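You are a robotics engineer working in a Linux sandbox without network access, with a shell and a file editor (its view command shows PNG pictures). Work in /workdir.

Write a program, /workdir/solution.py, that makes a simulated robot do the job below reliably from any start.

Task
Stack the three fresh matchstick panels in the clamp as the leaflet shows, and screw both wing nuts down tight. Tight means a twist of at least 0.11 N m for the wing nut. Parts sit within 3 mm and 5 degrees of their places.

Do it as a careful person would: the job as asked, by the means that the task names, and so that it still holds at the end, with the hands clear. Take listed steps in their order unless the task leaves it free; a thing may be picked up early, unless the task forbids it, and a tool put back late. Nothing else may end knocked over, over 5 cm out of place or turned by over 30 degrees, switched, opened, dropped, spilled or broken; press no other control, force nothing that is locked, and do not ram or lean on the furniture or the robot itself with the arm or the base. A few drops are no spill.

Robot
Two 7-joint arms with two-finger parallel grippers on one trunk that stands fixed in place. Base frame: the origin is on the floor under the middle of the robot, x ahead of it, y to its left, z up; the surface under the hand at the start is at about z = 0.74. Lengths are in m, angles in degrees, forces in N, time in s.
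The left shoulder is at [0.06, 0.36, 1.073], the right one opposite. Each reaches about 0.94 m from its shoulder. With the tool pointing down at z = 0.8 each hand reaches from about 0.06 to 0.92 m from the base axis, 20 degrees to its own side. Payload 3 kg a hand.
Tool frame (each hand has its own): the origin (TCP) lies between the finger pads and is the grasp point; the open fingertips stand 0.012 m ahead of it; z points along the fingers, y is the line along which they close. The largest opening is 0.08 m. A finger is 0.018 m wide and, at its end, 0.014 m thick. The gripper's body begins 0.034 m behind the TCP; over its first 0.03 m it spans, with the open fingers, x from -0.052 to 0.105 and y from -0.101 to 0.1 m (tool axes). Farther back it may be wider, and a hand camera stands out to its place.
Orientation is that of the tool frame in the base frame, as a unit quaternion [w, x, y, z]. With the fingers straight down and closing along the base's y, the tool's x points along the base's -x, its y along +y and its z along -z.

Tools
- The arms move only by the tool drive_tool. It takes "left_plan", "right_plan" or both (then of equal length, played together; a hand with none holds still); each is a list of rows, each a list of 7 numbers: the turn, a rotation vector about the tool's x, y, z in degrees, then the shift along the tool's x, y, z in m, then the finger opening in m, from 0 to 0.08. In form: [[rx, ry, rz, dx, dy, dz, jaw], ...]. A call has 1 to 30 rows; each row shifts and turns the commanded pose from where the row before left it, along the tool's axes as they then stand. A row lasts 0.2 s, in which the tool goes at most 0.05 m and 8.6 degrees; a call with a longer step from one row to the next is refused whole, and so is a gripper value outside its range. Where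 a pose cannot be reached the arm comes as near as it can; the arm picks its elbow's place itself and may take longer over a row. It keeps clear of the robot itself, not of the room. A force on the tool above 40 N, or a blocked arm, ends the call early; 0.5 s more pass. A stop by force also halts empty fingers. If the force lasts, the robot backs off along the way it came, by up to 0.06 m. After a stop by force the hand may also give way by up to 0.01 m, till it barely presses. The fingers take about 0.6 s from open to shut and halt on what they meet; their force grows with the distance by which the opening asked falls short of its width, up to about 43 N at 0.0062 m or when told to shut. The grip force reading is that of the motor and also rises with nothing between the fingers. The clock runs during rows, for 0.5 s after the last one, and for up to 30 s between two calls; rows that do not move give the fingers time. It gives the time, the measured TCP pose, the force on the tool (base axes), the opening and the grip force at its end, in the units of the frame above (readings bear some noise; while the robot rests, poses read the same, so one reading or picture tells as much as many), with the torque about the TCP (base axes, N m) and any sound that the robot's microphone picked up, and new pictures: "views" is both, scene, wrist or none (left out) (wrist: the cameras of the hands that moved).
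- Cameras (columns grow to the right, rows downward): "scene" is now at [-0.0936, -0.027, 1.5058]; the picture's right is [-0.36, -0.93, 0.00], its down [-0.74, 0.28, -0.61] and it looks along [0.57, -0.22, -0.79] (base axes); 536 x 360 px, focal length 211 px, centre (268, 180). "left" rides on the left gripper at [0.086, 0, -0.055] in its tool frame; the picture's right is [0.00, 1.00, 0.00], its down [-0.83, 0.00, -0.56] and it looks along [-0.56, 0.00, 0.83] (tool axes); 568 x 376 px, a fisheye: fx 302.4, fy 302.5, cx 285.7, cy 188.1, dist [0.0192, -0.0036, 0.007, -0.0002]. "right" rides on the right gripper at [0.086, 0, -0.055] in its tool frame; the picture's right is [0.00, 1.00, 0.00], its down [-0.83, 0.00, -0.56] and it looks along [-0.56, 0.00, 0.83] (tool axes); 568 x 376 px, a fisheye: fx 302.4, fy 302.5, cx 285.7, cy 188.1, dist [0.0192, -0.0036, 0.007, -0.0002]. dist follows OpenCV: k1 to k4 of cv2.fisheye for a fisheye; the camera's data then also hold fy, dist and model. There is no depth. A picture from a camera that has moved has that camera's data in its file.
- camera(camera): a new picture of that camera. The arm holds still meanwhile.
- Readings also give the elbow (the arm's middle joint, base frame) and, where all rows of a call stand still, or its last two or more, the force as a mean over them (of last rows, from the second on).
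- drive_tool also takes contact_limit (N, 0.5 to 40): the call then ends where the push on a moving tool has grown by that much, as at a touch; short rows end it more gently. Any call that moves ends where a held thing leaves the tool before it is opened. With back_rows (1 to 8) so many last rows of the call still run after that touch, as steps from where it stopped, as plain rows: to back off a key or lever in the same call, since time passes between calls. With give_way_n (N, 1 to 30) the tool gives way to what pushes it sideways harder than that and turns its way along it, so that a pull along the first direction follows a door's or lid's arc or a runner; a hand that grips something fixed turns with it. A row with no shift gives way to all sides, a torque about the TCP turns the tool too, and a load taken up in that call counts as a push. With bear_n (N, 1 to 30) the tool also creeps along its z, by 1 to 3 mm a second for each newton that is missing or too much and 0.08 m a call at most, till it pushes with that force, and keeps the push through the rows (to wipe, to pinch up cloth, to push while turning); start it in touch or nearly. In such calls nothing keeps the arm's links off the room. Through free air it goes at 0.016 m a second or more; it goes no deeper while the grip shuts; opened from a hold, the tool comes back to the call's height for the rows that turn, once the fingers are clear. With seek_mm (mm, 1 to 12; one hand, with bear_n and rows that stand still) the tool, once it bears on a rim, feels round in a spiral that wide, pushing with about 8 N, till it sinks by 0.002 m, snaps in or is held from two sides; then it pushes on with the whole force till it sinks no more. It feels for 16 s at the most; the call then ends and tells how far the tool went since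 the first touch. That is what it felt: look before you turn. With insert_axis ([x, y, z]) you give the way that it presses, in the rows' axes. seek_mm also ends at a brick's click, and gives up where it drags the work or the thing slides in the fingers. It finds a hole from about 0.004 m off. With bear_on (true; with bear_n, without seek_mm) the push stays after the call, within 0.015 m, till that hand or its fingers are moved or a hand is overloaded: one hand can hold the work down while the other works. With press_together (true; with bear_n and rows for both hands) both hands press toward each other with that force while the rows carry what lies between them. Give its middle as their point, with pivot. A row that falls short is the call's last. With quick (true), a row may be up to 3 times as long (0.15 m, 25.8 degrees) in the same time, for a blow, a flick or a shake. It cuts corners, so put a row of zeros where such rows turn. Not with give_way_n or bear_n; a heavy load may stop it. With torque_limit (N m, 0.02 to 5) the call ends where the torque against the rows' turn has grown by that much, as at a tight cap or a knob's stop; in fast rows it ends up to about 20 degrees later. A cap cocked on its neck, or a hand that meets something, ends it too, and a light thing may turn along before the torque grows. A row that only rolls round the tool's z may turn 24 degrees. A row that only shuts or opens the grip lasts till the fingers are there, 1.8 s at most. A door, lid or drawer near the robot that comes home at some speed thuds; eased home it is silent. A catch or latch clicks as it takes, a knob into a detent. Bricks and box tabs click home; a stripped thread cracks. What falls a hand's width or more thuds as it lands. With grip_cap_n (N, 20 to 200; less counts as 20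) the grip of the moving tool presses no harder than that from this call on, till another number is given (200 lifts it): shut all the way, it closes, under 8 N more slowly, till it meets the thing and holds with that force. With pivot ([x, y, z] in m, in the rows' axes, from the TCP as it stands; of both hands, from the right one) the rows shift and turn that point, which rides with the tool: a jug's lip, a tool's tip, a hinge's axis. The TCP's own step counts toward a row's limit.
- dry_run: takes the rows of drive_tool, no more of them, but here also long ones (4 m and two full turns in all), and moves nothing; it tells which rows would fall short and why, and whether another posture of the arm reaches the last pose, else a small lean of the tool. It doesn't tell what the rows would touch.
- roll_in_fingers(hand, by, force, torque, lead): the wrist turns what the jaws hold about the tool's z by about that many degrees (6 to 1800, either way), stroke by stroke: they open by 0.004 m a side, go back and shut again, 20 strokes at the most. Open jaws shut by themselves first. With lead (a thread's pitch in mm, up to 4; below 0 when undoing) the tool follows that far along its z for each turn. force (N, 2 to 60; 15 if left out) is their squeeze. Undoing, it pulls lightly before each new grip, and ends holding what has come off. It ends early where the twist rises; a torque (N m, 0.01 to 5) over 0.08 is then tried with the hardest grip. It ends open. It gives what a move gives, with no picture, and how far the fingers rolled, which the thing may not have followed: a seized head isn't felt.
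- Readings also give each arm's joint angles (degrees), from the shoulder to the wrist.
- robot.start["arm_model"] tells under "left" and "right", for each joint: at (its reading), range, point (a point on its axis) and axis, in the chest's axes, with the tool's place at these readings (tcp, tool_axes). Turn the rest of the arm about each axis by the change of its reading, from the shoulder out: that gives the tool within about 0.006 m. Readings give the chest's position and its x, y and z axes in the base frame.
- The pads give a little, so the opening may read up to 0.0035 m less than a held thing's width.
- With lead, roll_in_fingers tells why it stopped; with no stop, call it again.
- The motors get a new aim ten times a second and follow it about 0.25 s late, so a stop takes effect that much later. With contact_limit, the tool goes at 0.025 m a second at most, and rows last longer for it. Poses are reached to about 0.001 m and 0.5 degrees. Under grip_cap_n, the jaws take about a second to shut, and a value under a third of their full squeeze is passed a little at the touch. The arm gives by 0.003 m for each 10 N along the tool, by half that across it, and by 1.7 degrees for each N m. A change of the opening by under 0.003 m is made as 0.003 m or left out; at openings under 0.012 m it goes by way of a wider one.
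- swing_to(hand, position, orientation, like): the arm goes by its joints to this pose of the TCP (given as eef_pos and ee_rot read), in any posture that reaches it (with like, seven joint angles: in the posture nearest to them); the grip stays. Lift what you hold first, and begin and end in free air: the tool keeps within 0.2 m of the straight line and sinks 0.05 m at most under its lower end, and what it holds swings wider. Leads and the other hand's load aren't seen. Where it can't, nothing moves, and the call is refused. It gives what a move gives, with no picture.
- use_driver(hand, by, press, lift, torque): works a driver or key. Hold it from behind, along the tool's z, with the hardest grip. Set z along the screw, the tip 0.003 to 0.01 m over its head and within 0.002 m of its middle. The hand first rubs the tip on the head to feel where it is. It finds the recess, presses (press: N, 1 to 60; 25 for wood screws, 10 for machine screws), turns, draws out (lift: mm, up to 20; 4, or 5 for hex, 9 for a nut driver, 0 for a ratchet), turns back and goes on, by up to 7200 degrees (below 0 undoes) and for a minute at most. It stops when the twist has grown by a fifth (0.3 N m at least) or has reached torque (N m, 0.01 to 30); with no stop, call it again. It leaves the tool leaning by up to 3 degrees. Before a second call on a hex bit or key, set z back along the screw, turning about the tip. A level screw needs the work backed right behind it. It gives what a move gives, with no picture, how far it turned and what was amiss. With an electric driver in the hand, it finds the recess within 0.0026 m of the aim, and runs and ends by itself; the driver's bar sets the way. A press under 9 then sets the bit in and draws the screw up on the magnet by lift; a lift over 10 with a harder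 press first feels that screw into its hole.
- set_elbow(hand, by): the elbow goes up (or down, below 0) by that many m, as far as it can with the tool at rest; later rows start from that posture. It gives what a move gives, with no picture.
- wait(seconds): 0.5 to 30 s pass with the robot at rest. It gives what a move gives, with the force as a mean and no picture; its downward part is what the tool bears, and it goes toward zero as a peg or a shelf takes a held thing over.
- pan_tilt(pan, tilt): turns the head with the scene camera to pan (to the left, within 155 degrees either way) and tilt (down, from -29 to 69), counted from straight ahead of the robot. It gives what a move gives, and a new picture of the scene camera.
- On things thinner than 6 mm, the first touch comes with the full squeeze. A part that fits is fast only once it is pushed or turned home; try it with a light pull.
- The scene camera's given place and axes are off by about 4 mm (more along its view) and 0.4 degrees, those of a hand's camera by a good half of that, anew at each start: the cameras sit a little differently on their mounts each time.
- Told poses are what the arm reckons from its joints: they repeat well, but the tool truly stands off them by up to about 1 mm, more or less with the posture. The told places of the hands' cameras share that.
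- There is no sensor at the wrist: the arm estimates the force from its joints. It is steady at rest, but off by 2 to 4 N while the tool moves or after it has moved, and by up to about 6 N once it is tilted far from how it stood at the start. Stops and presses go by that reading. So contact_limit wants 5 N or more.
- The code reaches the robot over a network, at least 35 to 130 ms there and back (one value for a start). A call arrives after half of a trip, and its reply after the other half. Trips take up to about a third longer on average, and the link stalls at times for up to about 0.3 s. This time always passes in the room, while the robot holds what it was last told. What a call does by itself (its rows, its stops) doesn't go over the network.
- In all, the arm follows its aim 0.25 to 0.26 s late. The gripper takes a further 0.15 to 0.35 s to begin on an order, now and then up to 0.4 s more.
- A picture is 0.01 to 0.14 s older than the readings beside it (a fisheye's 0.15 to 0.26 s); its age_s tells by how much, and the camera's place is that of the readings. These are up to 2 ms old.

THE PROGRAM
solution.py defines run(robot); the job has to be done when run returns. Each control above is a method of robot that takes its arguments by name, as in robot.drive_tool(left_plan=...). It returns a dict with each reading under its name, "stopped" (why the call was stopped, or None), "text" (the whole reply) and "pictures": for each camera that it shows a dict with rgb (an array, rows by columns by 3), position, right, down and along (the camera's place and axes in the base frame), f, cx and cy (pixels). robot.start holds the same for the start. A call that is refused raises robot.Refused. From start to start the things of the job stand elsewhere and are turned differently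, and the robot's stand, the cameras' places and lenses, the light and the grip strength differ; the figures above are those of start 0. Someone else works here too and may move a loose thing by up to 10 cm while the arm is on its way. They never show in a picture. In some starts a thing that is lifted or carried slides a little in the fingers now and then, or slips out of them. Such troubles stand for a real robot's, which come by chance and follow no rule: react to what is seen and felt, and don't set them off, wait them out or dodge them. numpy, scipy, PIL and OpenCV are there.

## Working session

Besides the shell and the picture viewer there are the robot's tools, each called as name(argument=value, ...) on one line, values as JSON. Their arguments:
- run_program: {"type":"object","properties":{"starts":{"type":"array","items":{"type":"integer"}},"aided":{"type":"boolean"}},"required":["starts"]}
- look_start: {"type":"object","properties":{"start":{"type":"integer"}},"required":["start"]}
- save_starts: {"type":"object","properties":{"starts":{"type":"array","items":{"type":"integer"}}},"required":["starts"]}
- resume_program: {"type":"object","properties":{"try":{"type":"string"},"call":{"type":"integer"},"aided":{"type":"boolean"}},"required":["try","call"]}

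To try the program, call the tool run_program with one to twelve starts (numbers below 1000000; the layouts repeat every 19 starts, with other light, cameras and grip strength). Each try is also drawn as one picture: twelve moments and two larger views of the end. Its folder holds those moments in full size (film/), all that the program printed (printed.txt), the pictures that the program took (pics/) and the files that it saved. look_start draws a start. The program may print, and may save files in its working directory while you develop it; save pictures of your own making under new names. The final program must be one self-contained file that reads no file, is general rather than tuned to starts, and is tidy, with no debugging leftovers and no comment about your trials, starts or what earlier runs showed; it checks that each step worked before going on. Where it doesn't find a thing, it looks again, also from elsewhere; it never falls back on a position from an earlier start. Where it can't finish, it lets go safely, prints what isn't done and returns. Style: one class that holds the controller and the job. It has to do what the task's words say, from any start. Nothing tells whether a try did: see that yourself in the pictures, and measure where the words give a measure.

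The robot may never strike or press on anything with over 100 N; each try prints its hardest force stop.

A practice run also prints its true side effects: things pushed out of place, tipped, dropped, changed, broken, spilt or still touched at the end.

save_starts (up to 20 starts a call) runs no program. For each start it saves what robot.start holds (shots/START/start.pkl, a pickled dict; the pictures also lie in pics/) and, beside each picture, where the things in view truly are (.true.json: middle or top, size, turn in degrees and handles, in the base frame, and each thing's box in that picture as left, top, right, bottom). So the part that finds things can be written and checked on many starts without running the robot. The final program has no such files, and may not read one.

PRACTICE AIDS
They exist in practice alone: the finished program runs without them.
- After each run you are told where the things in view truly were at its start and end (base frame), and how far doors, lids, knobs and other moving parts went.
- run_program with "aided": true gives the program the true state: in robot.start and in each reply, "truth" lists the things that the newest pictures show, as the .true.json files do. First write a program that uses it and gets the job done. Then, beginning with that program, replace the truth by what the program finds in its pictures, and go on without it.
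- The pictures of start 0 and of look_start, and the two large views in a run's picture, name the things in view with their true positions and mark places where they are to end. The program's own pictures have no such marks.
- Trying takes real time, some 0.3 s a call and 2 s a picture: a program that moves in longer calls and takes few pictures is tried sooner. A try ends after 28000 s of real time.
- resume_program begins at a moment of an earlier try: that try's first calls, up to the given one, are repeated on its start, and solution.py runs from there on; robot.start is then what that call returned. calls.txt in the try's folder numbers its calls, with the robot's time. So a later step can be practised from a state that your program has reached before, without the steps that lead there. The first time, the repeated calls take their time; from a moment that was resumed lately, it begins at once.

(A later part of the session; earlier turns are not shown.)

```bash
cd /workdir && ls && wc -l src/*.py dev/wrap.py dev/h.py && cat src/00_head.py src/10_geom.py
```

```text
__pycache__
data
dev
pics
runs
shots
solution.py
src
start0
   67 src/00_head.py
  143 src/10_geom.py
  182 src/20_vision.py
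  203 src/30_find.py
  162 src/40_move.py
  104 src/50_world.py
  146 src/60_grip.py
  182 src/70_job.py
   67 dev/wrap.py
   48 dev/h.py
 1304 total
"""Stack three matchstick panels in the clamp and screw both wing nuts down.

The leaflet's order is panel, caul, panel, caul, panel, beam, two collars, two wing nuts.
Things are found by colour and shape in the pictures of the hand cameras, and measured by
fitting their edges. Grips and ways are planned on a height map of all that was found.
Poses are 4 x 4 matrices, lengths are in m and angles in degrees. A step that fails raises
InterruptedError and is tried again; RuntimeError ends the job.
"""
import itertools
from types import SimpleNamespace

import cv2
import numpy as np
from scipy.spatial import ConvexHull
from scipy.spatial.transform import Rotation

# The robot. With DOWN, the fingers point down and the hand camera is on the robot's side of them.
SIDE = {"left": 1, "right": -1}
SHOULDER = {"left": np.array([0.06, 0.36, 1.073]), "right": np.array([0.06, -0.36, 1.073])}
PARK = {"left": (0.35, 0.5, 1.06), "right": (0.35, -0.55, 1.06)}
DOWN = np.diag([-1.0, 1.0, -1.0, 1.0])
TIP = 0.012
TWIST_RANGE = 134

# Levels of the table, the green board on it, the rests under the slabs, and the clamp's bed.
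TABLE = 0.740
MAT = TABLE + 0.012
RISER = MAT + 0.010
BED = MAT + 0.018
MAT_COLOUR = np.array([0.875, 1.0, 0.745], np.float32)

# The kit. A part's origin is its middle, that of the bed or the board the middle of its top.
SIZE = {"panel": (0.133, 0.042, 0.0075), "caul": (0.176, 0.042, 0.010), "beam": (0.176, 0.042, 0.018),
        "collar": (0.022, 0.022, 0.011), "nut": (0.040, 0.018, 0.021), "bed": (0.190, 0.096, 0.018)}
COLOUR = {"panel": "wood", "caul": "white", "beam": "teal", "collar": "black", "nut": "brass", "bed": "wood"}
SLABS = ("panel", "caul", "beam")
ROUND = ("collar", "nut")
BOARD = (0.84, 0.30)
LEAFLET = (0.193, 0.42, 0.265)
STUD_X, STUD_TOP, HOLE, LEAD = 0.072, 0.084, 0.0048, 0.00125
WING = ((7, 2.5), (13, 4), (20, 15), (19.3, 19.5), (17, 21), (12.5, 21), (7, 11))
ORDER = ("panel", "caul", "panel", "caul", "panel", "beam", "collar", "collar", "nut", "nut")

# The twist that the nuts are given, in N m: well over the 0.11 asked, since its reading is noisy.
TIGHT = 0.42

# Cell sizes of the colour charts and of the height map, and the map's corner and size.
CELL = 0.003
MAP_CELL, MAP_CORNER, MAP_SHAPE = 0.002, np.array([0.0, -0.9]), (550, 850)


class ClampJob:
    """The controller of both arms, what it knows of the table, and the job."""

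    def __init__(self, robot):
        self.robot, self.state = robot, robot.start
        self.models = self.kit_models()
        self.lies = {kind: self.ways_to_lie(kind) for kind in ROUND}
        self.body, self.finger = self.hand_shape()
        self.mount = {hand: np.eye(4) for hand in SIDE}
        self.gain = {hand: np.full(3, 1 / 110, np.float32) for hand in SIDE}
        self.jaw = {hand: 0.08 for hand in SIDE}
        self.chance = np.random.default_rng(0)
        self.board = self.leaflet = self.bed = self.held = None
        self.scenery, self.loose, self.stack = [], [], []
        self.surveys = self.setbacks = 0

    # ---------------------------------------------------------------- geometry

    @staticmethod
    def pose(at=(0, 0, 0), x=0.0, y=0.0, z=0.0):
        """The pose at a place, turned about x, then y, then z."""
        pose = np.eye(4)
        pose[:3, :3] = Rotation.from_euler("xyz", [x, y, z], degrees=True).as_matrix()
        pose[:3, 3] = at
        return pose

    @staticmethod
    def moved(pose, shift=(0, 0, 0), turn=(0, 0, 0)):
        """A pose shifted, and turned about its own origin by a rotation vector, in the outer axes."""
        out = pose.copy()
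        out[:3, :3] = cv2.Rodrigues(np.radians(np.array(turn, float)))[0] @ pose[:3, :3]
        out[:3, 3] += shift
        return out

    @staticmethod
    def gap(start, end):
        """The shift and the turn that take one pose to another."""
        return end[:3, 3] - start[:3, 3], np.degrees(Rotation.from_matrix(end[:3, :3] @ start[:3, :3].T).as_rotvec())

    @staticmethod
    def apply(pose, points):
        return np.asarray(points) @ pose[:3, :3].T + pose[:3, 3]

    @staticmethod
    def yaw(pose):
        return np.degrees(np.arctan2(pose[1, 0], pose[0, 0]))

    @staticmethod
    def tilt(pose):
        return np.degrees(np.arccos(np.clip(pose[2, 2], -1, 1)))

    @staticmethod
    def box(x, y, z):
        return np.array(list(itertools.product(x, y, z)), float)

    @staticmethod
    def rod(radius, z, at=(0, 0), sides=24):
        turns = np.arange(sides) * 2 * np.pi / sides
        return np.array([(at[0] + radius * np.cos(a), at[1] + radius * np.sin(a), h) for a in turns for h in z])

    @staticmethod
    def planes(corners):
        """The faces of a convex solid: a point p is inside where all n.p + d are below zero."""
        return np.unique(ConvexHull(corners).equations.round(7), axis=0)

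    @staticmethod
    def skin(corners, spacing=0.005):
        """Points all over the faces of a convex solid."""
        points = [corners]
        for a, b, c in corners[ConvexHull(corners).simplices]:
            count = int(np.linalg.norm([b - a, c - a, c - b], axis=1).max() / spacing) + 1
            steps = np.array([(i, j) for i in range(count + 1) for j in range(count + 1 - i)]) / count
            points.append(a + steps @ (b - a, c - a))
        points = np.vstack(points)
        return points[np.unique((points / spacing).round(), axis=0, return_index=True)[1]]

    @staticmethod
    def thing(kind, pose):
        return SimpleNamespace(kind=kind, pose=pose)

    def model(self, solids, holes=(), spacing=0.003):
        """A union of convex solids, given as (corners, colour), with points along its edges.

        Each edge point has its direction and the normals of the two faces that meet there.
        Solids without a colour only stand in the way. A hole is (x, z of its rim, radius).
        """
        edges = []
        for corners, colour in solids:
            hull = ConvexHull(corners)
            for face, others in enumerate(hull.neighbors if colour else []):
                for k, other in enumerate(others):
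                    normals = hull.equations[[face, other], :3]
                    if other > face and normals[0] @ normals[1] < 0.999:
                        a, b = corners[np.delete(hull.simplices[face], k)]
                        length = np.linalg.norm(b - a)
                        count = int(np.ceil(length / spacing))
                        edges += [(a + (b - a) * (i + 0.5) / count, (b - a) / length, *normals, colour, False)
                                  for i in range(count)]
        for x, z, radius in holes:
            for c, s, _ in self.rod(1, [0], sides=20):
                edges.append(((x + radius * c, radius * s, z), (-s, c, 0), (0, 0, np.sign(z)), (-c, -s, 0),
                              solids[0][1], True))
        points, along, first, second, colours, rim = (np.array(column) for column in zip(*edges))
        return SimpleNamespace(points=points, along=along, first=first, second=second, colours=colours, rim=rim,
                               solids=[corners for corners, _ in solids],
                               planes=[self.planes(corners) for corners, _ in solids])

    def kit_models(self):
        """The shapes of the parts, of the bed with its studs, guide pins and cleats, and of the scenery."""
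        models = {}
        for kind in SLABS:
            x, y, z = np.array(SIZE[kind]) / 2
            holes = [] if kind == "panel" else [(a, b, HOLE) for a in (-STUD_X, STUD_X) for b in (-z, z)]
            models[kind] = self.model([(self.box((-x, x), (-y, y), (-z, z)), COLOUR[kind])], holes)
        radius, _, z = np.array(SIZE["collar"]) / 2
        models["collar"] = self.model([(self.rod(radius, (-z, z), sides=40), "black")],
                                      [(0, -z, HOLE), (0, z, HOLE)], 0.0015)
        z = SIZE["nut"][2] / 2
        wings = [np.array([(side * a / 1000, y, b / 1000 - z) for a, b in WING for y in (-0.0019, 0.0019)])
                 for side in (-1, 1)]
        models["nut"] = self.model([(solid, "brass") for solid in [self.rod(0.009, (-z, 0.011 - z), sides=32)] + wings],
                                   [(0, -z, 0.0042), (0, 0.011 - z, 0.0042)], 0.0015)
        for kind, model in models.items():
            model.cover = self.planes(self.box(*[(-half, half) for half in np.array(SIZE[kind]) / 2]))

        x, y, z = np.array(SIZE["bed"]) / (2, 2, 1)
        solids = [(self.box((-x, x), (-y, y), (-z, 0)), "wood")]
        for side in (-1, 1):
            solids += [(self.rod(0.0041, (0, STUD_TOP - 0.0005), (side * STUD_X, 0)), "steel"),
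                       (self.box((-0.0665, 0.0665), (side * 0.049, side * 0.057), (-z, -0.008)), None),
                       (self.box((side * 0.096, side * 0.104), (-0.0335, 0.0335), (-z, -0.008)), None)]
            solids += [(self.rod(0.0036, (0, 0.052), (side * 0.0475, b), 8), None) for b in (-0.026, 0.026)]
        models["bed"] = self.model(solids)
        models["bed"].cover = models["bed"].planes[0]

        x, y = np.array(BOARD) / 2
        models["board"] = self.model([(self.box((-x, x), (-y, y), (TABLE - MAT, 0)), "mat")], spacing=0.01)
        models["table"] = SimpleNamespace(solids=[self.box((-x - 0.09, x + 0.09), (-0.6, 0.6), [TABLE - MAT])])
        models["risers"] = SimpleNamespace(solids=[self.box((a - 0.005, a + 0.005), (-0.017, 0.017), [0])
                                                   for a in (-0.045, 0.045)])
        depth, width, height = np.array(LEAFLET) + (0.006, 0.04, 0.005)
        steps = [self.box((k * depth / 2 - 0.003, depth - k * depth / 2), (-width / 2, width / 2), [k * height])
                 for k in np.linspace(0, 0.99, 34)]
        models["leaflet"] = SimpleNamespace(solids=[step + (0, 0, 0.008) for step in steps],
                                            cover=self.planes(np.vstack([steps[0], steps[-1]])))
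        return models

    def hand_shape(self):
        """Points on a gripper's body, camera and wrist with a little room round them, and on its +y finger."""
        stalk = np.vstack([self.box((x - 0.005, x + 0.005), (-0.006, 0.006), (z - 0.005, z + 0.005))
                           for x, z in ((0.03, -0.096), (0.085, -0.071))])
        solids = [self.box((-0.022, 0.034), (-0.103, 0.103), (-0.1, -0.032)),
                  self.box((-0.054, -0.02), (-0.018, 0.018), (-0.09, -0.043)),
                  self.box((0.076, 0.114), (-0.015, 0.015), (-0.088, -0.047)), stalk]
        body = [self.skin(solid, 0.007) for solid in solids] + [self.skin(self.rod(0.09, (-0.25, -0.115)), 0.02)]
        finger = np.vstack([self.box((-0.009, 0.009), (0, 0.014), (-0.008, TIP)),
                            self.box((-0.011, 0.011), (0, 0.03), [-0.034])])
        return np.vstack(body), self.skin(finger, 0.004)
```

```bash
cd /workdir && cat src/20_vision.py src/30_find.py
```

```text
    # ---------------------------------------------------------------- pictures

    def make_view(self, hand, picture, tool, jaw):
        """A picture with its camera, its colours scaled so that grey is grey and the mat's green is one."""
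        image = cv2.GaussianBlur(picture["rgb"].astype(np.float32), (0, 0), 0.6)
        red, green, blue = np.moveaxis(image, 2, 0)
        mat = (green > 1.03 * red) & (green > 1.15 * blue) & (red > 0.98 * blue) & (green > 25)
        if mat.mean() > 0.04:
            gain = MAT_COLOUR / np.median(image[mat], axis=0)
            grey = (self.likeness(image * gain, "white") > 0.2) & (image.max(axis=2) < 245)
            if grey.mean() > 0.02:
                white = np.median(image[grey], axis=0)
                gain = gain[1] * white[1] / white
            self.gain[hand] = gain
        told = np.eye(4)
        told[:3, :3] = Rotation.from_matrix(np.array([picture[k] for k in ("right", "down", "along")]).T).as_matrix()
        told[:3, 3] = picture["position"]
        return SimpleNamespace(hand=hand, image=image * self.gain[hand], told=told, tool=tool, lens=picture,
                               hiders=[(tool, planes) for planes in self.finger_planes(jaw)])

    def finger_planes(self, jaw):
        """The fingers and the gripper's body with some room round them, as they stand in the camera's way."""
        solids = [self.box((-0.05, 0.024), (-0.11, 0.11), (-0.08, -0.034))]
        for side in (-1, 1):
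            inner = jaw / 2 - 0.001
            tip = self.box((-0.011, 0.011), (side * inner, side * (inner + 0.017)), (-0.010, 0.014))
            root = self.box((-0.013, 0.013), (side * (inner + 0.012), side * (inner + 0.045)), (-0.04, -0.03))
            solids += [tip, np.vstack([tip[tip[:, 2] < 0], root])]
        return [self.planes(solid) for solid in solids]

    def camera(self, view):
        return view.told @ self.mount[view.hand]

    def project(self, view, points, camera=None):
        """The pixels of points in a fisheye picture."""
        camera = self.camera(view) if camera is None else camera
        local = (points - camera[:3, 3]) @ camera[:3, :3]
        lens, radius = view.lens, np.hypot(local[..., 0], local[..., 1]) + 1e-12
        angle = np.arctan2(radius, local[..., 2])
        bent = np.minimum(angle, 1.4) ** 2
        scale = angle * (1 + bent * np.polyval(np.array(lens["dist"])[::-1], bent)) / radius
        return local[..., :2] * scale[..., None] * (lens["f"], lens["fy"]) + (lens["cx"] - 0.5, lens["cy"] - 0.5)

    @staticmethod
    def sample(image, pixels):
        pixels = pixels.astype(np.float32)
        return cv2.remap(image, pixels[..., 0], pixels[..., 1], cv2.INTER_LINEAR)

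    def in_sight(self, view, points, hiders=()):
        """Which points lie within the picture and behind none of the solids, given as (pose, planes)."""
        pixels = self.project(view, points)
        seen = ((pixels > 4) & (pixels < np.array(view.image.shape[1::-1]) - 5)).all(axis=1)
        eye = self.camera(view)[:3, 3]
        for pose, planes in [*view.hiders, *hiders]:
            normals = planes[:, :3] @ pose[:3, :3].T
            height = normals @ (eye - pose[:3, 3]) + planes[:, 3] + 0.0002
            rate = (points[seen] - eye) @ normals.T + 1e-12
            reach = -height / rate
            enters = np.where(rate < 0, reach, 0).max(axis=1, initial=0)
            seen[seen] = enters >= np.where(rate > 0, reach, 1).min(axis=1, initial=1)
        return seen

    @staticmethod
    def likeness(image, colour):
        """How much each pixel looks like one of the kit's materials, from 0 to 1."""
        red, green, blue = np.moveaxis(image, -1, 0)
        light = (red + green + blue) / 3
        warm, yellow = (red - green) / (light + 0.08), (green - blue) / (light + 0.08)

        def ramp(value, low, high):
            return np.clip((value - low) / (high - low), 0, 1)

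        if colour == "wood":
            return ramp(warm, -0.08, -0.01) * ramp(warm + yellow, 0.05, 0.14)
        if colour == "brass":
            return ramp(warm, -0.07, 0.0) * ramp(yellow - 0.6 * warm, 0.17, 0.29)
        if colour == "teal":
            return ramp(-warm, 0.06, 0.14) * ramp(warm + yellow, 0.02, -0.08)
        if colour == "mat":
            return ramp(-warm, 0.02, 0.08) * ramp(warm + yellow, -0.02, 0.06) * ramp(yellow, 0.08, 0.18)
        grey = ramp(np.hypot(warm, yellow), 0.24, 0.12)
        if colour == "white":
            return grey * ramp(light, 0.9, 2.1)
        if colour == "black":
            return grey * ramp(light, 1.3, 0.7)
        return grey

    # ---------------------------------------------------------------- measuring by edges

    def visible_edges(self, view, kind, pose, hiders):
        """The edge points of a thing that a view shows, with their pixels and their outward directions there."""
        model = self.models[kind]
        to_eye = self.apply(np.linalg.inv(pose), self.camera(view)[:3, 3]) - model.points
        to_eye /= np.linalg.norm(to_eye, axis=1, keepdims=True)
        first, second = (to_eye * model.first).sum(axis=1), (to_eye * model.second).sum(axis=1)
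        outline = (first * second < 0) & ~model.rim
        sharp = (model.first * model.second).sum(axis=1) < 0.5
        crease = np.where(model.rim, first > 0.3, sharp & (np.minimum(first, second) > 0))
        chosen = np.flatnonzero(outline | crease)
        own = [(pose, planes) for planes in model.planes] if len(model.planes) > 1 else []
        chosen = chosen[self.in_sight(view, self.apply(pose, model.points[chosen]), [*own, *hiders])]
        points = model.points[chosen]
        pixels, along, outward = self.project(view, self.apply(pose, [
            points, points + 1e-4 * model.along[chosen], points + 1e-4 * (model.first + model.second)[chosen]]))
        along = (along - pixels) / (np.linalg.norm(along - pixels, axis=1, keepdims=True) + 1e-12)
        normal = along[:, ::-1] * (1, -1)
        normal *= np.where((normal * (outward - pixels)).sum(axis=1) < 0, -1, 1)[:, None]
        return SimpleNamespace(view=view, points=points, pixels=pixels, along=along, normal=normal,
                               outline=outline[chosen], colours=model.colours[chosen])

    def edge_matches(self, view, kind, pose, reach, hiders):
        """A thing's visible edge points, each with the nearest fitting edge within so many pixels."""
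        edges = self.visible_edges(view, kind, pose, hiders)
        if len(edges.points) < 5:
            return None
        steps = np.arange(-2 * reach - 3, 2 * reach + 4) / 2
        lines = edges.pixels[:, None] + steps[:, None] * edges.normal[:, None]
        profile = sum(self.sample(view.image, lines + side * edges.along[:, None]) for side in (-1, 0, 1)) / 3
        like = np.zeros(profile.shape[:2])
        for colour in np.unique(edges.colours):
            like[edges.colours == colour] = self.likeness(profile[edges.colours == colour], colour)
        if kind == "nut":
            like = np.maximum(like, 0.6 * (profile[..., 0] > 1.8))
        light, shiny = profile.mean(axis=2), edges.colours == "steel"
        profile[shiny] = 3 * (profile[shiny] - light[shiny, :, None])
        slope = np.linalg.norm(profile[:, 2:] - profile[:, :-2], axis=2)
        before, here, after = slope[:, 1:-3], slope[:, 2:-2], slope[:, 3:-1]
        inside, outside, steps = like[:, :-6], like[:, 6:], steps[3:-3]
        fits = np.where(edges.outline[:, None], inside * (1 - 0.6 * outside), 0.5 * np.maximum(inside, outside))
        contrast = here / (light[:, 3:-3] + 0.3)
        score = np.sqrt(contrast) * fits * ((here >= before) & (here > after) & (contrast > 0.04))
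        rows, best = np.arange(len(score)), (score * np.exp(-(steps / reach) ** 2)).argmax(axis=1)
        before, here, after = before[rows, best], here[rows, best], after[rows, best]
        offset = steps[best] + np.clip(0.25 * (after - before) / (2 * here - before - after + 1e-9), -0.25, 0.25)
        edges.found = edges.pixels + offset[:, None] * edges.normal
        edges.weight = np.minimum(score[rows, best] / 0.4, 1)
        return edges

    def fit(self, kind, guess, views, spread, reaches=(8, 5, 3, 2, 2), hiders=(), axes=np.eye(3), calibrate=False):
        """Fit a thing's pose to its edges in some views; returns the pose and the share of edges that agree.

        spread tells how far the guess may be off along and about three axes, in m and degrees.
        With calibrate, the way that the camera sits on its mount is fitted as well.
        """
        hand = views[0].hand
        mount = self.mount[hand]
        scale = np.array([*spread, 0.3] + ([0.002] * 3 + [0.25] * 3 if calibrate else []))
        state = np.zeros(len(scale))

        def unpack(values):
            values = values * scale
            seat = self.moved(np.eye(4), values[7:10], values[10:]) if calibrate else None
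            return self.moved(guess, axes @ values[:3], axes @ values[3:6]), values[6], seat

        def errors(values):
            pose, swell, seat = unpack(values)
            return np.concatenate([
                ((self.project(m.view, self.apply(pose, m.points), m.view.told @ seat if calibrate else None)
                  - m.found) * m.normal).sum(axis=1) + swell * m.outline for m in matches])

        for reach in reaches:
            matches = [self.edge_matches(view, kind, unpack(state)[0], reach, hiders) for view in views]
            matches = [m for m in matches if m]
            if not matches:
                self.mount[hand] = mount
                return guess, 0.0
            weight = np.concatenate([m.weight for m in matches])
            error = errors(state)
            slopes = np.array([(errors(state + 1e-3 * unit) - error) / 1e-3 for unit in np.eye(len(state))]).T
            step = np.zeros(len(state))
            for tolerance in (reach, reach / 2, reach / 4, reach / 4):
                trust = weight / (1 + ((error + slopes @ step) / tolerance) ** 2) ** 2 / tolerance
                step = -np.linalg.solve(slopes.T @ (slopes * trust[:, None]) + np.eye(len(state)),
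                                        slopes.T @ (trust * error) + state)
            state += step
            if calibrate:
                self.mount[hand] = unpack(state)[2]
        worth = np.concatenate([np.where(m.outline, 1, 0.4) for m in matches])
        agreed = (np.abs(errors(state)) < 1.2) & (weight > 0.25)
        self.dbg = matches, errors(state), unpack(state)
        return unpack(state)[0], worth[agreed].sum() / max(worth.sum(), 20)

    # ---------------------------------------------------------------- finding things

    def chart(self, views, level, middle, half, feature, hiders=()):
        """A feature of the pictures laid out on a level plane; returns the grid, the values and what was seen."""
        x, y = (np.arange(m - h, m + h, CELL) for m, h in zip(middle, half))
        grid = np.stack([*np.meshgrid(x, y, indexing="ij"), np.full((len(x), len(y)), level)], axis=2)
        total, weights = np.zeros(grid.shape[:2]), np.zeros(grid.shape[:2])
        for view in views:
            away = grid - view.told[:3, 3]
            weight = self.in_sight(view, grid.reshape(-1, 3), hiders).reshape(grid.shape[:2])
            weight = weight * (away[..., 2] / np.linalg.norm(away, axis=2)) ** 6
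            total += weight * self.sample(feature(view.image), self.project(view, grid))
            weights += weight
        return grid, total / (weights + 1e-9), weights > 0.004

    @staticmethod
    def patch_mean(values, seen, yaw, inner, outer):
        """Round each cell, the mean over a turned rectangle without an inner one, and how much of it was seen."""
        side = np.arange(-(np.hypot(*outer) // (2 * CELL)) - 1, np.hypot(*outer) // (2 * CELL) + 2) * CELL
        x, y = np.meshgrid(side, side, indexing="ij")
        cos, sin = np.cos(np.radians(yaw)), np.sin(np.radians(yaw))
        along, across = 2 * np.abs(x * cos + y * sin), 2 * np.abs(y * cos - x * sin)
        patch = (along <= outer[0]) & (across <= outer[1]) & ~((along < inner[0]) & (across < inner[1]))
        total, share = (cv2.filter2D(layer.astype(np.float32), -1, (patch / patch.sum()).astype(np.float32),
                                     borderType=cv2.BORDER_CONSTANT) for layer in (values * seen, seen))
        return total / np.maximum(share, 0.5), share

    def candidates(self, kind, views, middle, half, hiders, count, floor=MAT):
        """Rough poses of things of a kind that lie at about the level of a floor, the likeliest first."""
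        size = np.full(2, 0.018) if kind in ROUND else np.array(SIZE[kind][:2]) + 0.014 * (kind == "bed")
        level = floor + (0.0 if kind in ROUND else 0.014)
        grid, like, seen = self.chart(views, level, middle, half, lambda im: self.likeness(im, COLOUR[kind]), hiders)
        if kind == "nut":
            like = cv2.morphologyEx(like, cv2.MORPH_CLOSE, np.ones((5, 5), np.uint8))
        yaws = np.arange(0, 180, 6) if kind not in ROUND else [0]
        scores = []
        for yaw in yaws:
            inside = self.patch_mean(like, seen, yaw, (0, 0), size)[0]
            if kind in ROUND:
                around = self.patch_mean(like, seen, yaw, size + 0.022, size + 0.036)[0]
            else:
                ends = self.patch_mean(like, seen, yaw, size + 0.008, size + (0.03, 0))[0]
                sides = self.patch_mean(like, seen, yaw, size + 0.008, size + (0, 0.03))[0]
                around = np.maximum(ends, sides) * 0.6 + (ends + sides) * 0.2
            scores.append(inside - around)
        best, turn = np.max(scores, axis=0), np.argmax(scores, axis=0)
        best[~self.on_work_area(grid, 0.0 if kind == "bed" else 0.07)] = 0
        found = []
        while len(found) < count and best.max() > 0.15:
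            cell = np.unravel_index(best.argmax(), best.shape)
            pose = self.pose((*grid[cell][:2], floor + SIZE[kind][2] / 2), z=yaws[turn[cell]])
            found.append((best[cell], pose))
            best[(np.abs(self.apply(np.linalg.inv(pose), grid)[..., :2]) < size * 0.5 + 0.012).all(axis=2)] = 0
        return found

    def on_work_area(self, points, margin):
        """Whether points lie over the board, within a margin round it, or between it and the leaflet."""
        x, y, _ = np.moveaxis(self.apply(np.linalg.inv(self.board), points), -1, 0)
        return (np.abs(x) < BOARD[0] / 2 + margin) & (-BOARD[1] / 2 - margin < y) & (y < BOARD[1] / 2 + 2 * margin)

    def find_leaflet(self, views):
        """The middle of the leaflet's foot, from the dark line that it leaves on the table."""
        def line(image):
            light = image.min(axis=2)
            filled = cv2.morphologyEx(light, cv2.MORPH_CLOSE, np.ones((7, 7), np.uint8))
            return np.clip((filled - light) / filled.clip(0.1) / 0.2, 0, 1) * (filled > 1.1)

        grid, lines, seen = self.chart(views, TABLE, self.board[:2, 3] + (0.25, 0), (0.2, 0.45), line)
        seen &= self.apply(np.linalg.inv(self.board), grid)[..., 1] > BOARD[1] / 2 + 0.008
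        yaws = np.arange(60, 121)
        scores = np.array([self.patch_mean(lines, seen, yaw, (0, 0), (LEAFLET[1], 0.005))[0] for yaw in yaws])
        k, *cell = np.unravel_index((scores - 4 * (grid[..., 0] - grid[0, 0, 0]) * 0.5).argmax(), scores.shape)
        return self.pose(grid[tuple(cell)], z=yaws[k] - 90)

    def find_board(self, views):
        """The pose of the green board; its y points away from the robot."""
        grid, like, seen = self.chart(views, MAT, (0.55, -0.1), (0.35, 0.75), lambda im: self.likeness(im, "mat"))
        _, labels, stats, _ = cv2.connectedComponentsWithStats(((like > 0.5) & seen).astype(np.uint8))
        cells = grid[labels == 1 + stats[1:, cv2.CC_STAT_AREA].argmax()][:, :2]
        middle, (length, width), yaw = cv2.minAreaRect(cells.astype(np.float32))
        return self.pose((*middle, MAT), z=(yaw + 90 * (length < width)) % 180 - 180)

    def close_up(self, kind, place, view, hiders):
        """The part of a picture round a place: the blob of a round part's colour, and its edges by direction."""
        middle, eye = self.project(view, place), self.camera(view)[:3, 3]
        reach = int(0.04 * view.lens["f"] / np.linalg.norm(place - eye))
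        corner = np.round(middle).astype(int) - reach
        pixels = corner + np.stack(np.meshgrid(*[np.arange(2 * reach + 1)] * 2), axis=2)
        steps = np.linalg.pinv((self.project(view, place + 1e-3 * np.eye(3)) - middle).T / 1e-3)
        points = place + (pixels - middle) @ steps.T
        seen = self.in_sight(view, points.reshape(-1, 3), hiders).reshape(pixels.shape[:2])
        image = self.sample(view.image, pixels)
        like = self.likeness(image, COLOUR[kind]) * seen
        count, labels = cv2.connectedComponents(cv2.dilate((like > 0.4).astype(np.uint8), np.ones((3, 3))))
        if count < 2:
            return None
        near = like * np.exp(-(np.linalg.norm(pixels - middle, axis=2) / (0.35 * reach)) ** 2)
        blob = like * (labels == 1 + np.bincount(labels.ravel(), near.ravel())[1:].argmax())
        if kind == "nut":
            like = np.maximum(like, 0.6 * (image[..., 0] > 1.8) * cv2.dilate(blob, np.ones((9, 9))))
        down, right = np.gradient(image, axis=(0, 1)) / (image.mean(axis=2, keepdims=True) + 0.3)
        edges = np.zeros((2, 16, *like.shape), np.float32)
        for k, (cos, sin, _) in enumerate(self.rod(1, [0], sides=16)):
            slope = np.linalg.norm(right * cos + down * sin, axis=2) - np.linalg.norm(down * cos - right * sin, axis=2)
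            slope = np.sqrt(np.clip(slope / 0.12, 0, 1))
            inside, outside = (self.sample(like, pixels - corner + side * np.array([cos, sin])) for side in (-2, 2))
            edges[:, k] = slope * np.maximum(inside, outside) * 0.7, slope * inside * (1 - 0.6 * outside)
        return SimpleNamespace(view=view, corner=corner, seen=seen, blob=blob, edges=edges, eye=eye, steps=steps,
                               middle=(points * blob[..., None]).sum(axis=(0, 1)) / blob.sum())

    def blob_score(self, kind, pose, crop):
        """How well a thing's filled outline covers the blob of its colour, and nothing else."""
        drawn = np.zeros(crop.blob.shape, np.uint8)
        for solid in self.models[kind].solids:
            pixels = (self.project(crop.view, self.apply(pose, solid)) - crop.corner) * 8
            cv2.fillConvexPoly(drawn, cv2.convexHull(pixels.astype(np.int32)), 1, shift=3)
        common = (drawn * crop.blob).sum()
        return common / ((drawn * crop.seen).sum() + crop.blob.sum() - common + 1)

    def edge_score(self, kind, pose, crop, hiders, play):
        """How well a thing's edges lie on those of a picture if it may shift by a share of the crop, and that shift."""
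        edges = self.visible_edges(crop.view, kind, pose, hiders)
        way = np.round(np.arctan2(edges.normal[:, 1], edges.normal[:, 0]) * 8 / np.pi).astype(int) % 16
        most = round(play * len(crop.blob) / 2)
        shifts = 2 * np.mgrid[-most:most + 1, -most:most + 1].reshape(2, -1).T
        at = (np.round(edges.pixels - crop.corner).astype(int) + shifts[:, None]).clip(0, len(crop.blob) - 1)
        scores = crop.edges[edges.outline.astype(int), way, at[..., 1], at[..., 0]].sum(axis=1) / (len(way) + 15)
        return scores.max(), crop.steps @ shifts[scores.argmax()]

    def orient(self, kind, place, views, hiders=()):
        """The pose of a collar or nut that lies near a place, any way up; None if nothing of its colour is there."""
        crops = [self.close_up(kind, place, view, hiders) for view in views
                 if self.in_sight(view, place[None], hiders)[0]]
        crops = [crop for crop in crops if crop]
        if not crops:
            return None
        middle = self.crossing(crops, [crop.middle for crop in crops], place)
        ranked = []
        for turn in self.lies[kind]:
            pose = self.pose(middle) @ turn
            scores, shifts = zip(*[self.edge_score(kind, pose, crop, hiders, 0.09) for crop in crops])
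            ranked.append((np.mean(scores), pose, shifts))
        ranked.sort(key=lambda entry: -entry[0])
        fits = []
        for _, pose, shifts in ranked[:8]:
            pose = self.moved(pose, self.crossing(crops, middle + shifts, middle) - middle)
            pose, _ = self.fit(kind, pose, [crop.view for crop in crops], [0.004] * 3 + [10] * 3, (5, 3, 2, 2), hiders)
            fits.append(pose)
        return max(fits, key=lambda pose: sum(self.edge_score(kind, pose, crop, hiders, 0)[0]
                                              + self.blob_score(kind, pose, crop) / 2 for crop in crops))

    @staticmethod
    def crossing(crops, points, guess):
        """Where the lines from the cameras through some points meet; a guess of the height breaks ties."""
        rays = [point - crop.eye for crop, point in zip(crops, points)]
        across = [np.eye(3) - np.outer(ray, ray) / (ray @ ray) for ray in rays] + [np.diag((0, 0, 0.02))]
        return np.linalg.solve(sum(across), sum(matrix @ point for matrix, point in zip(across, [*points, guess])))

    def ways_to_lie(self, kind):
        """Turns that cover the ways a round part can lie, with the middle of its outline at the origin."""
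        spins = range(0, 180, 20) if kind == "nut" else [0]
        turns = [self.pose(z=yaw) for yaw in (range(0, 180, 12) if kind == "nut" else [0])]
        for lean in (25, 55, 90, 125, 155) if kind == "nut" else (25, 55, 90):
            for heading in np.arange(0, 360, 20 / np.sin(np.radians(lean))):
                turns += [self.pose(x=lean, z=heading) @ self.pose(z=spin) for spin in spins]
        return [turn @ self.pose((0, 0, 0.0025 * (kind == "nut"))) for turn in turns]

    def measure(self, kind, guess, views, hiders):
        """The pose of a loose part that lies near a rough pose, and the share of its edges that the views confirm.

        A pose that rests on the table, the board or the risers is preferred, and a level one most.
        """
        if kind in ROUND:
            guess = self.orient(kind, guess[:3, 3], views, hiders)
            if guess is None:
                return None, 0.0
        spread, reaches = ((0.001,) * 3 + (2,) * 3, (3, 2)) if kind in ROUND else ((0.008,) * 3 + (2, 6, 4), (12, 8, 5, 3, 2))
        free, share = self.fit(kind, guess, views, spread, reaches, hiders, guess[:3, :3])
        if kind != "nut" and free[2, 2] < 0:
            free = free @ self.pose(x=180)
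        inside = (np.array(BOARD) / 2 - np.abs(self.apply(np.linalg.inv(self.board), free[:3, 3])[:2])).min()
        floors = [TABLE] * int(inside < SIZE[kind][0] / 2) + [MAT] * int(inside > -0.01) + [RISER] * (kind in SLABS)
        starts = [(free, 2, 0.06)] + [(self.pose(free[:3, 3], z=self.yaw(free)), 0, 0.13)] * int(self.tilt(free) < 30)
        options = [(share, free, share)]
        for floor, (start, tilt, bonus) in itertools.product(floors, starts):
            drop = floor - self.apply(start, self.models[kind].points)[:, 2].min()
            if abs(drop) < 0.013:
                pose, share = self.fit(kind, self.moved(start, (0, 0, drop)), views, (0.004, 0.004, 0, tilt, tilt, 3),
                                       (6, 4, 3, 2), hiders)
                options.append((share + bonus - 8 * abs(drop), pose, share))
        _, pose, share = max(options, key=lambda option: option[0])
        return self.heads_up(pose, views) if kind == "panel" else pose, share

    def heads_up(self, pose, views):
        """A panel's pose, turned so that its y points to the red heads."""
        redness = []
        for side in (-1, 1):
            points = self.apply(pose, self.box(np.linspace(-0.055, 0.055, 23), [side * 0.018], [0.00375]))
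            colours = np.vstack([self.sample(view.image, self.project(view, points)[None])[0][self.in_sight(view, points)]
                                 for view in views]).sum(axis=0)
            redness.append(colours[0] / (colours[1] + 1e-9))
        return pose if redness[1] > redness[0] else pose @ self.pose(z=180)
```

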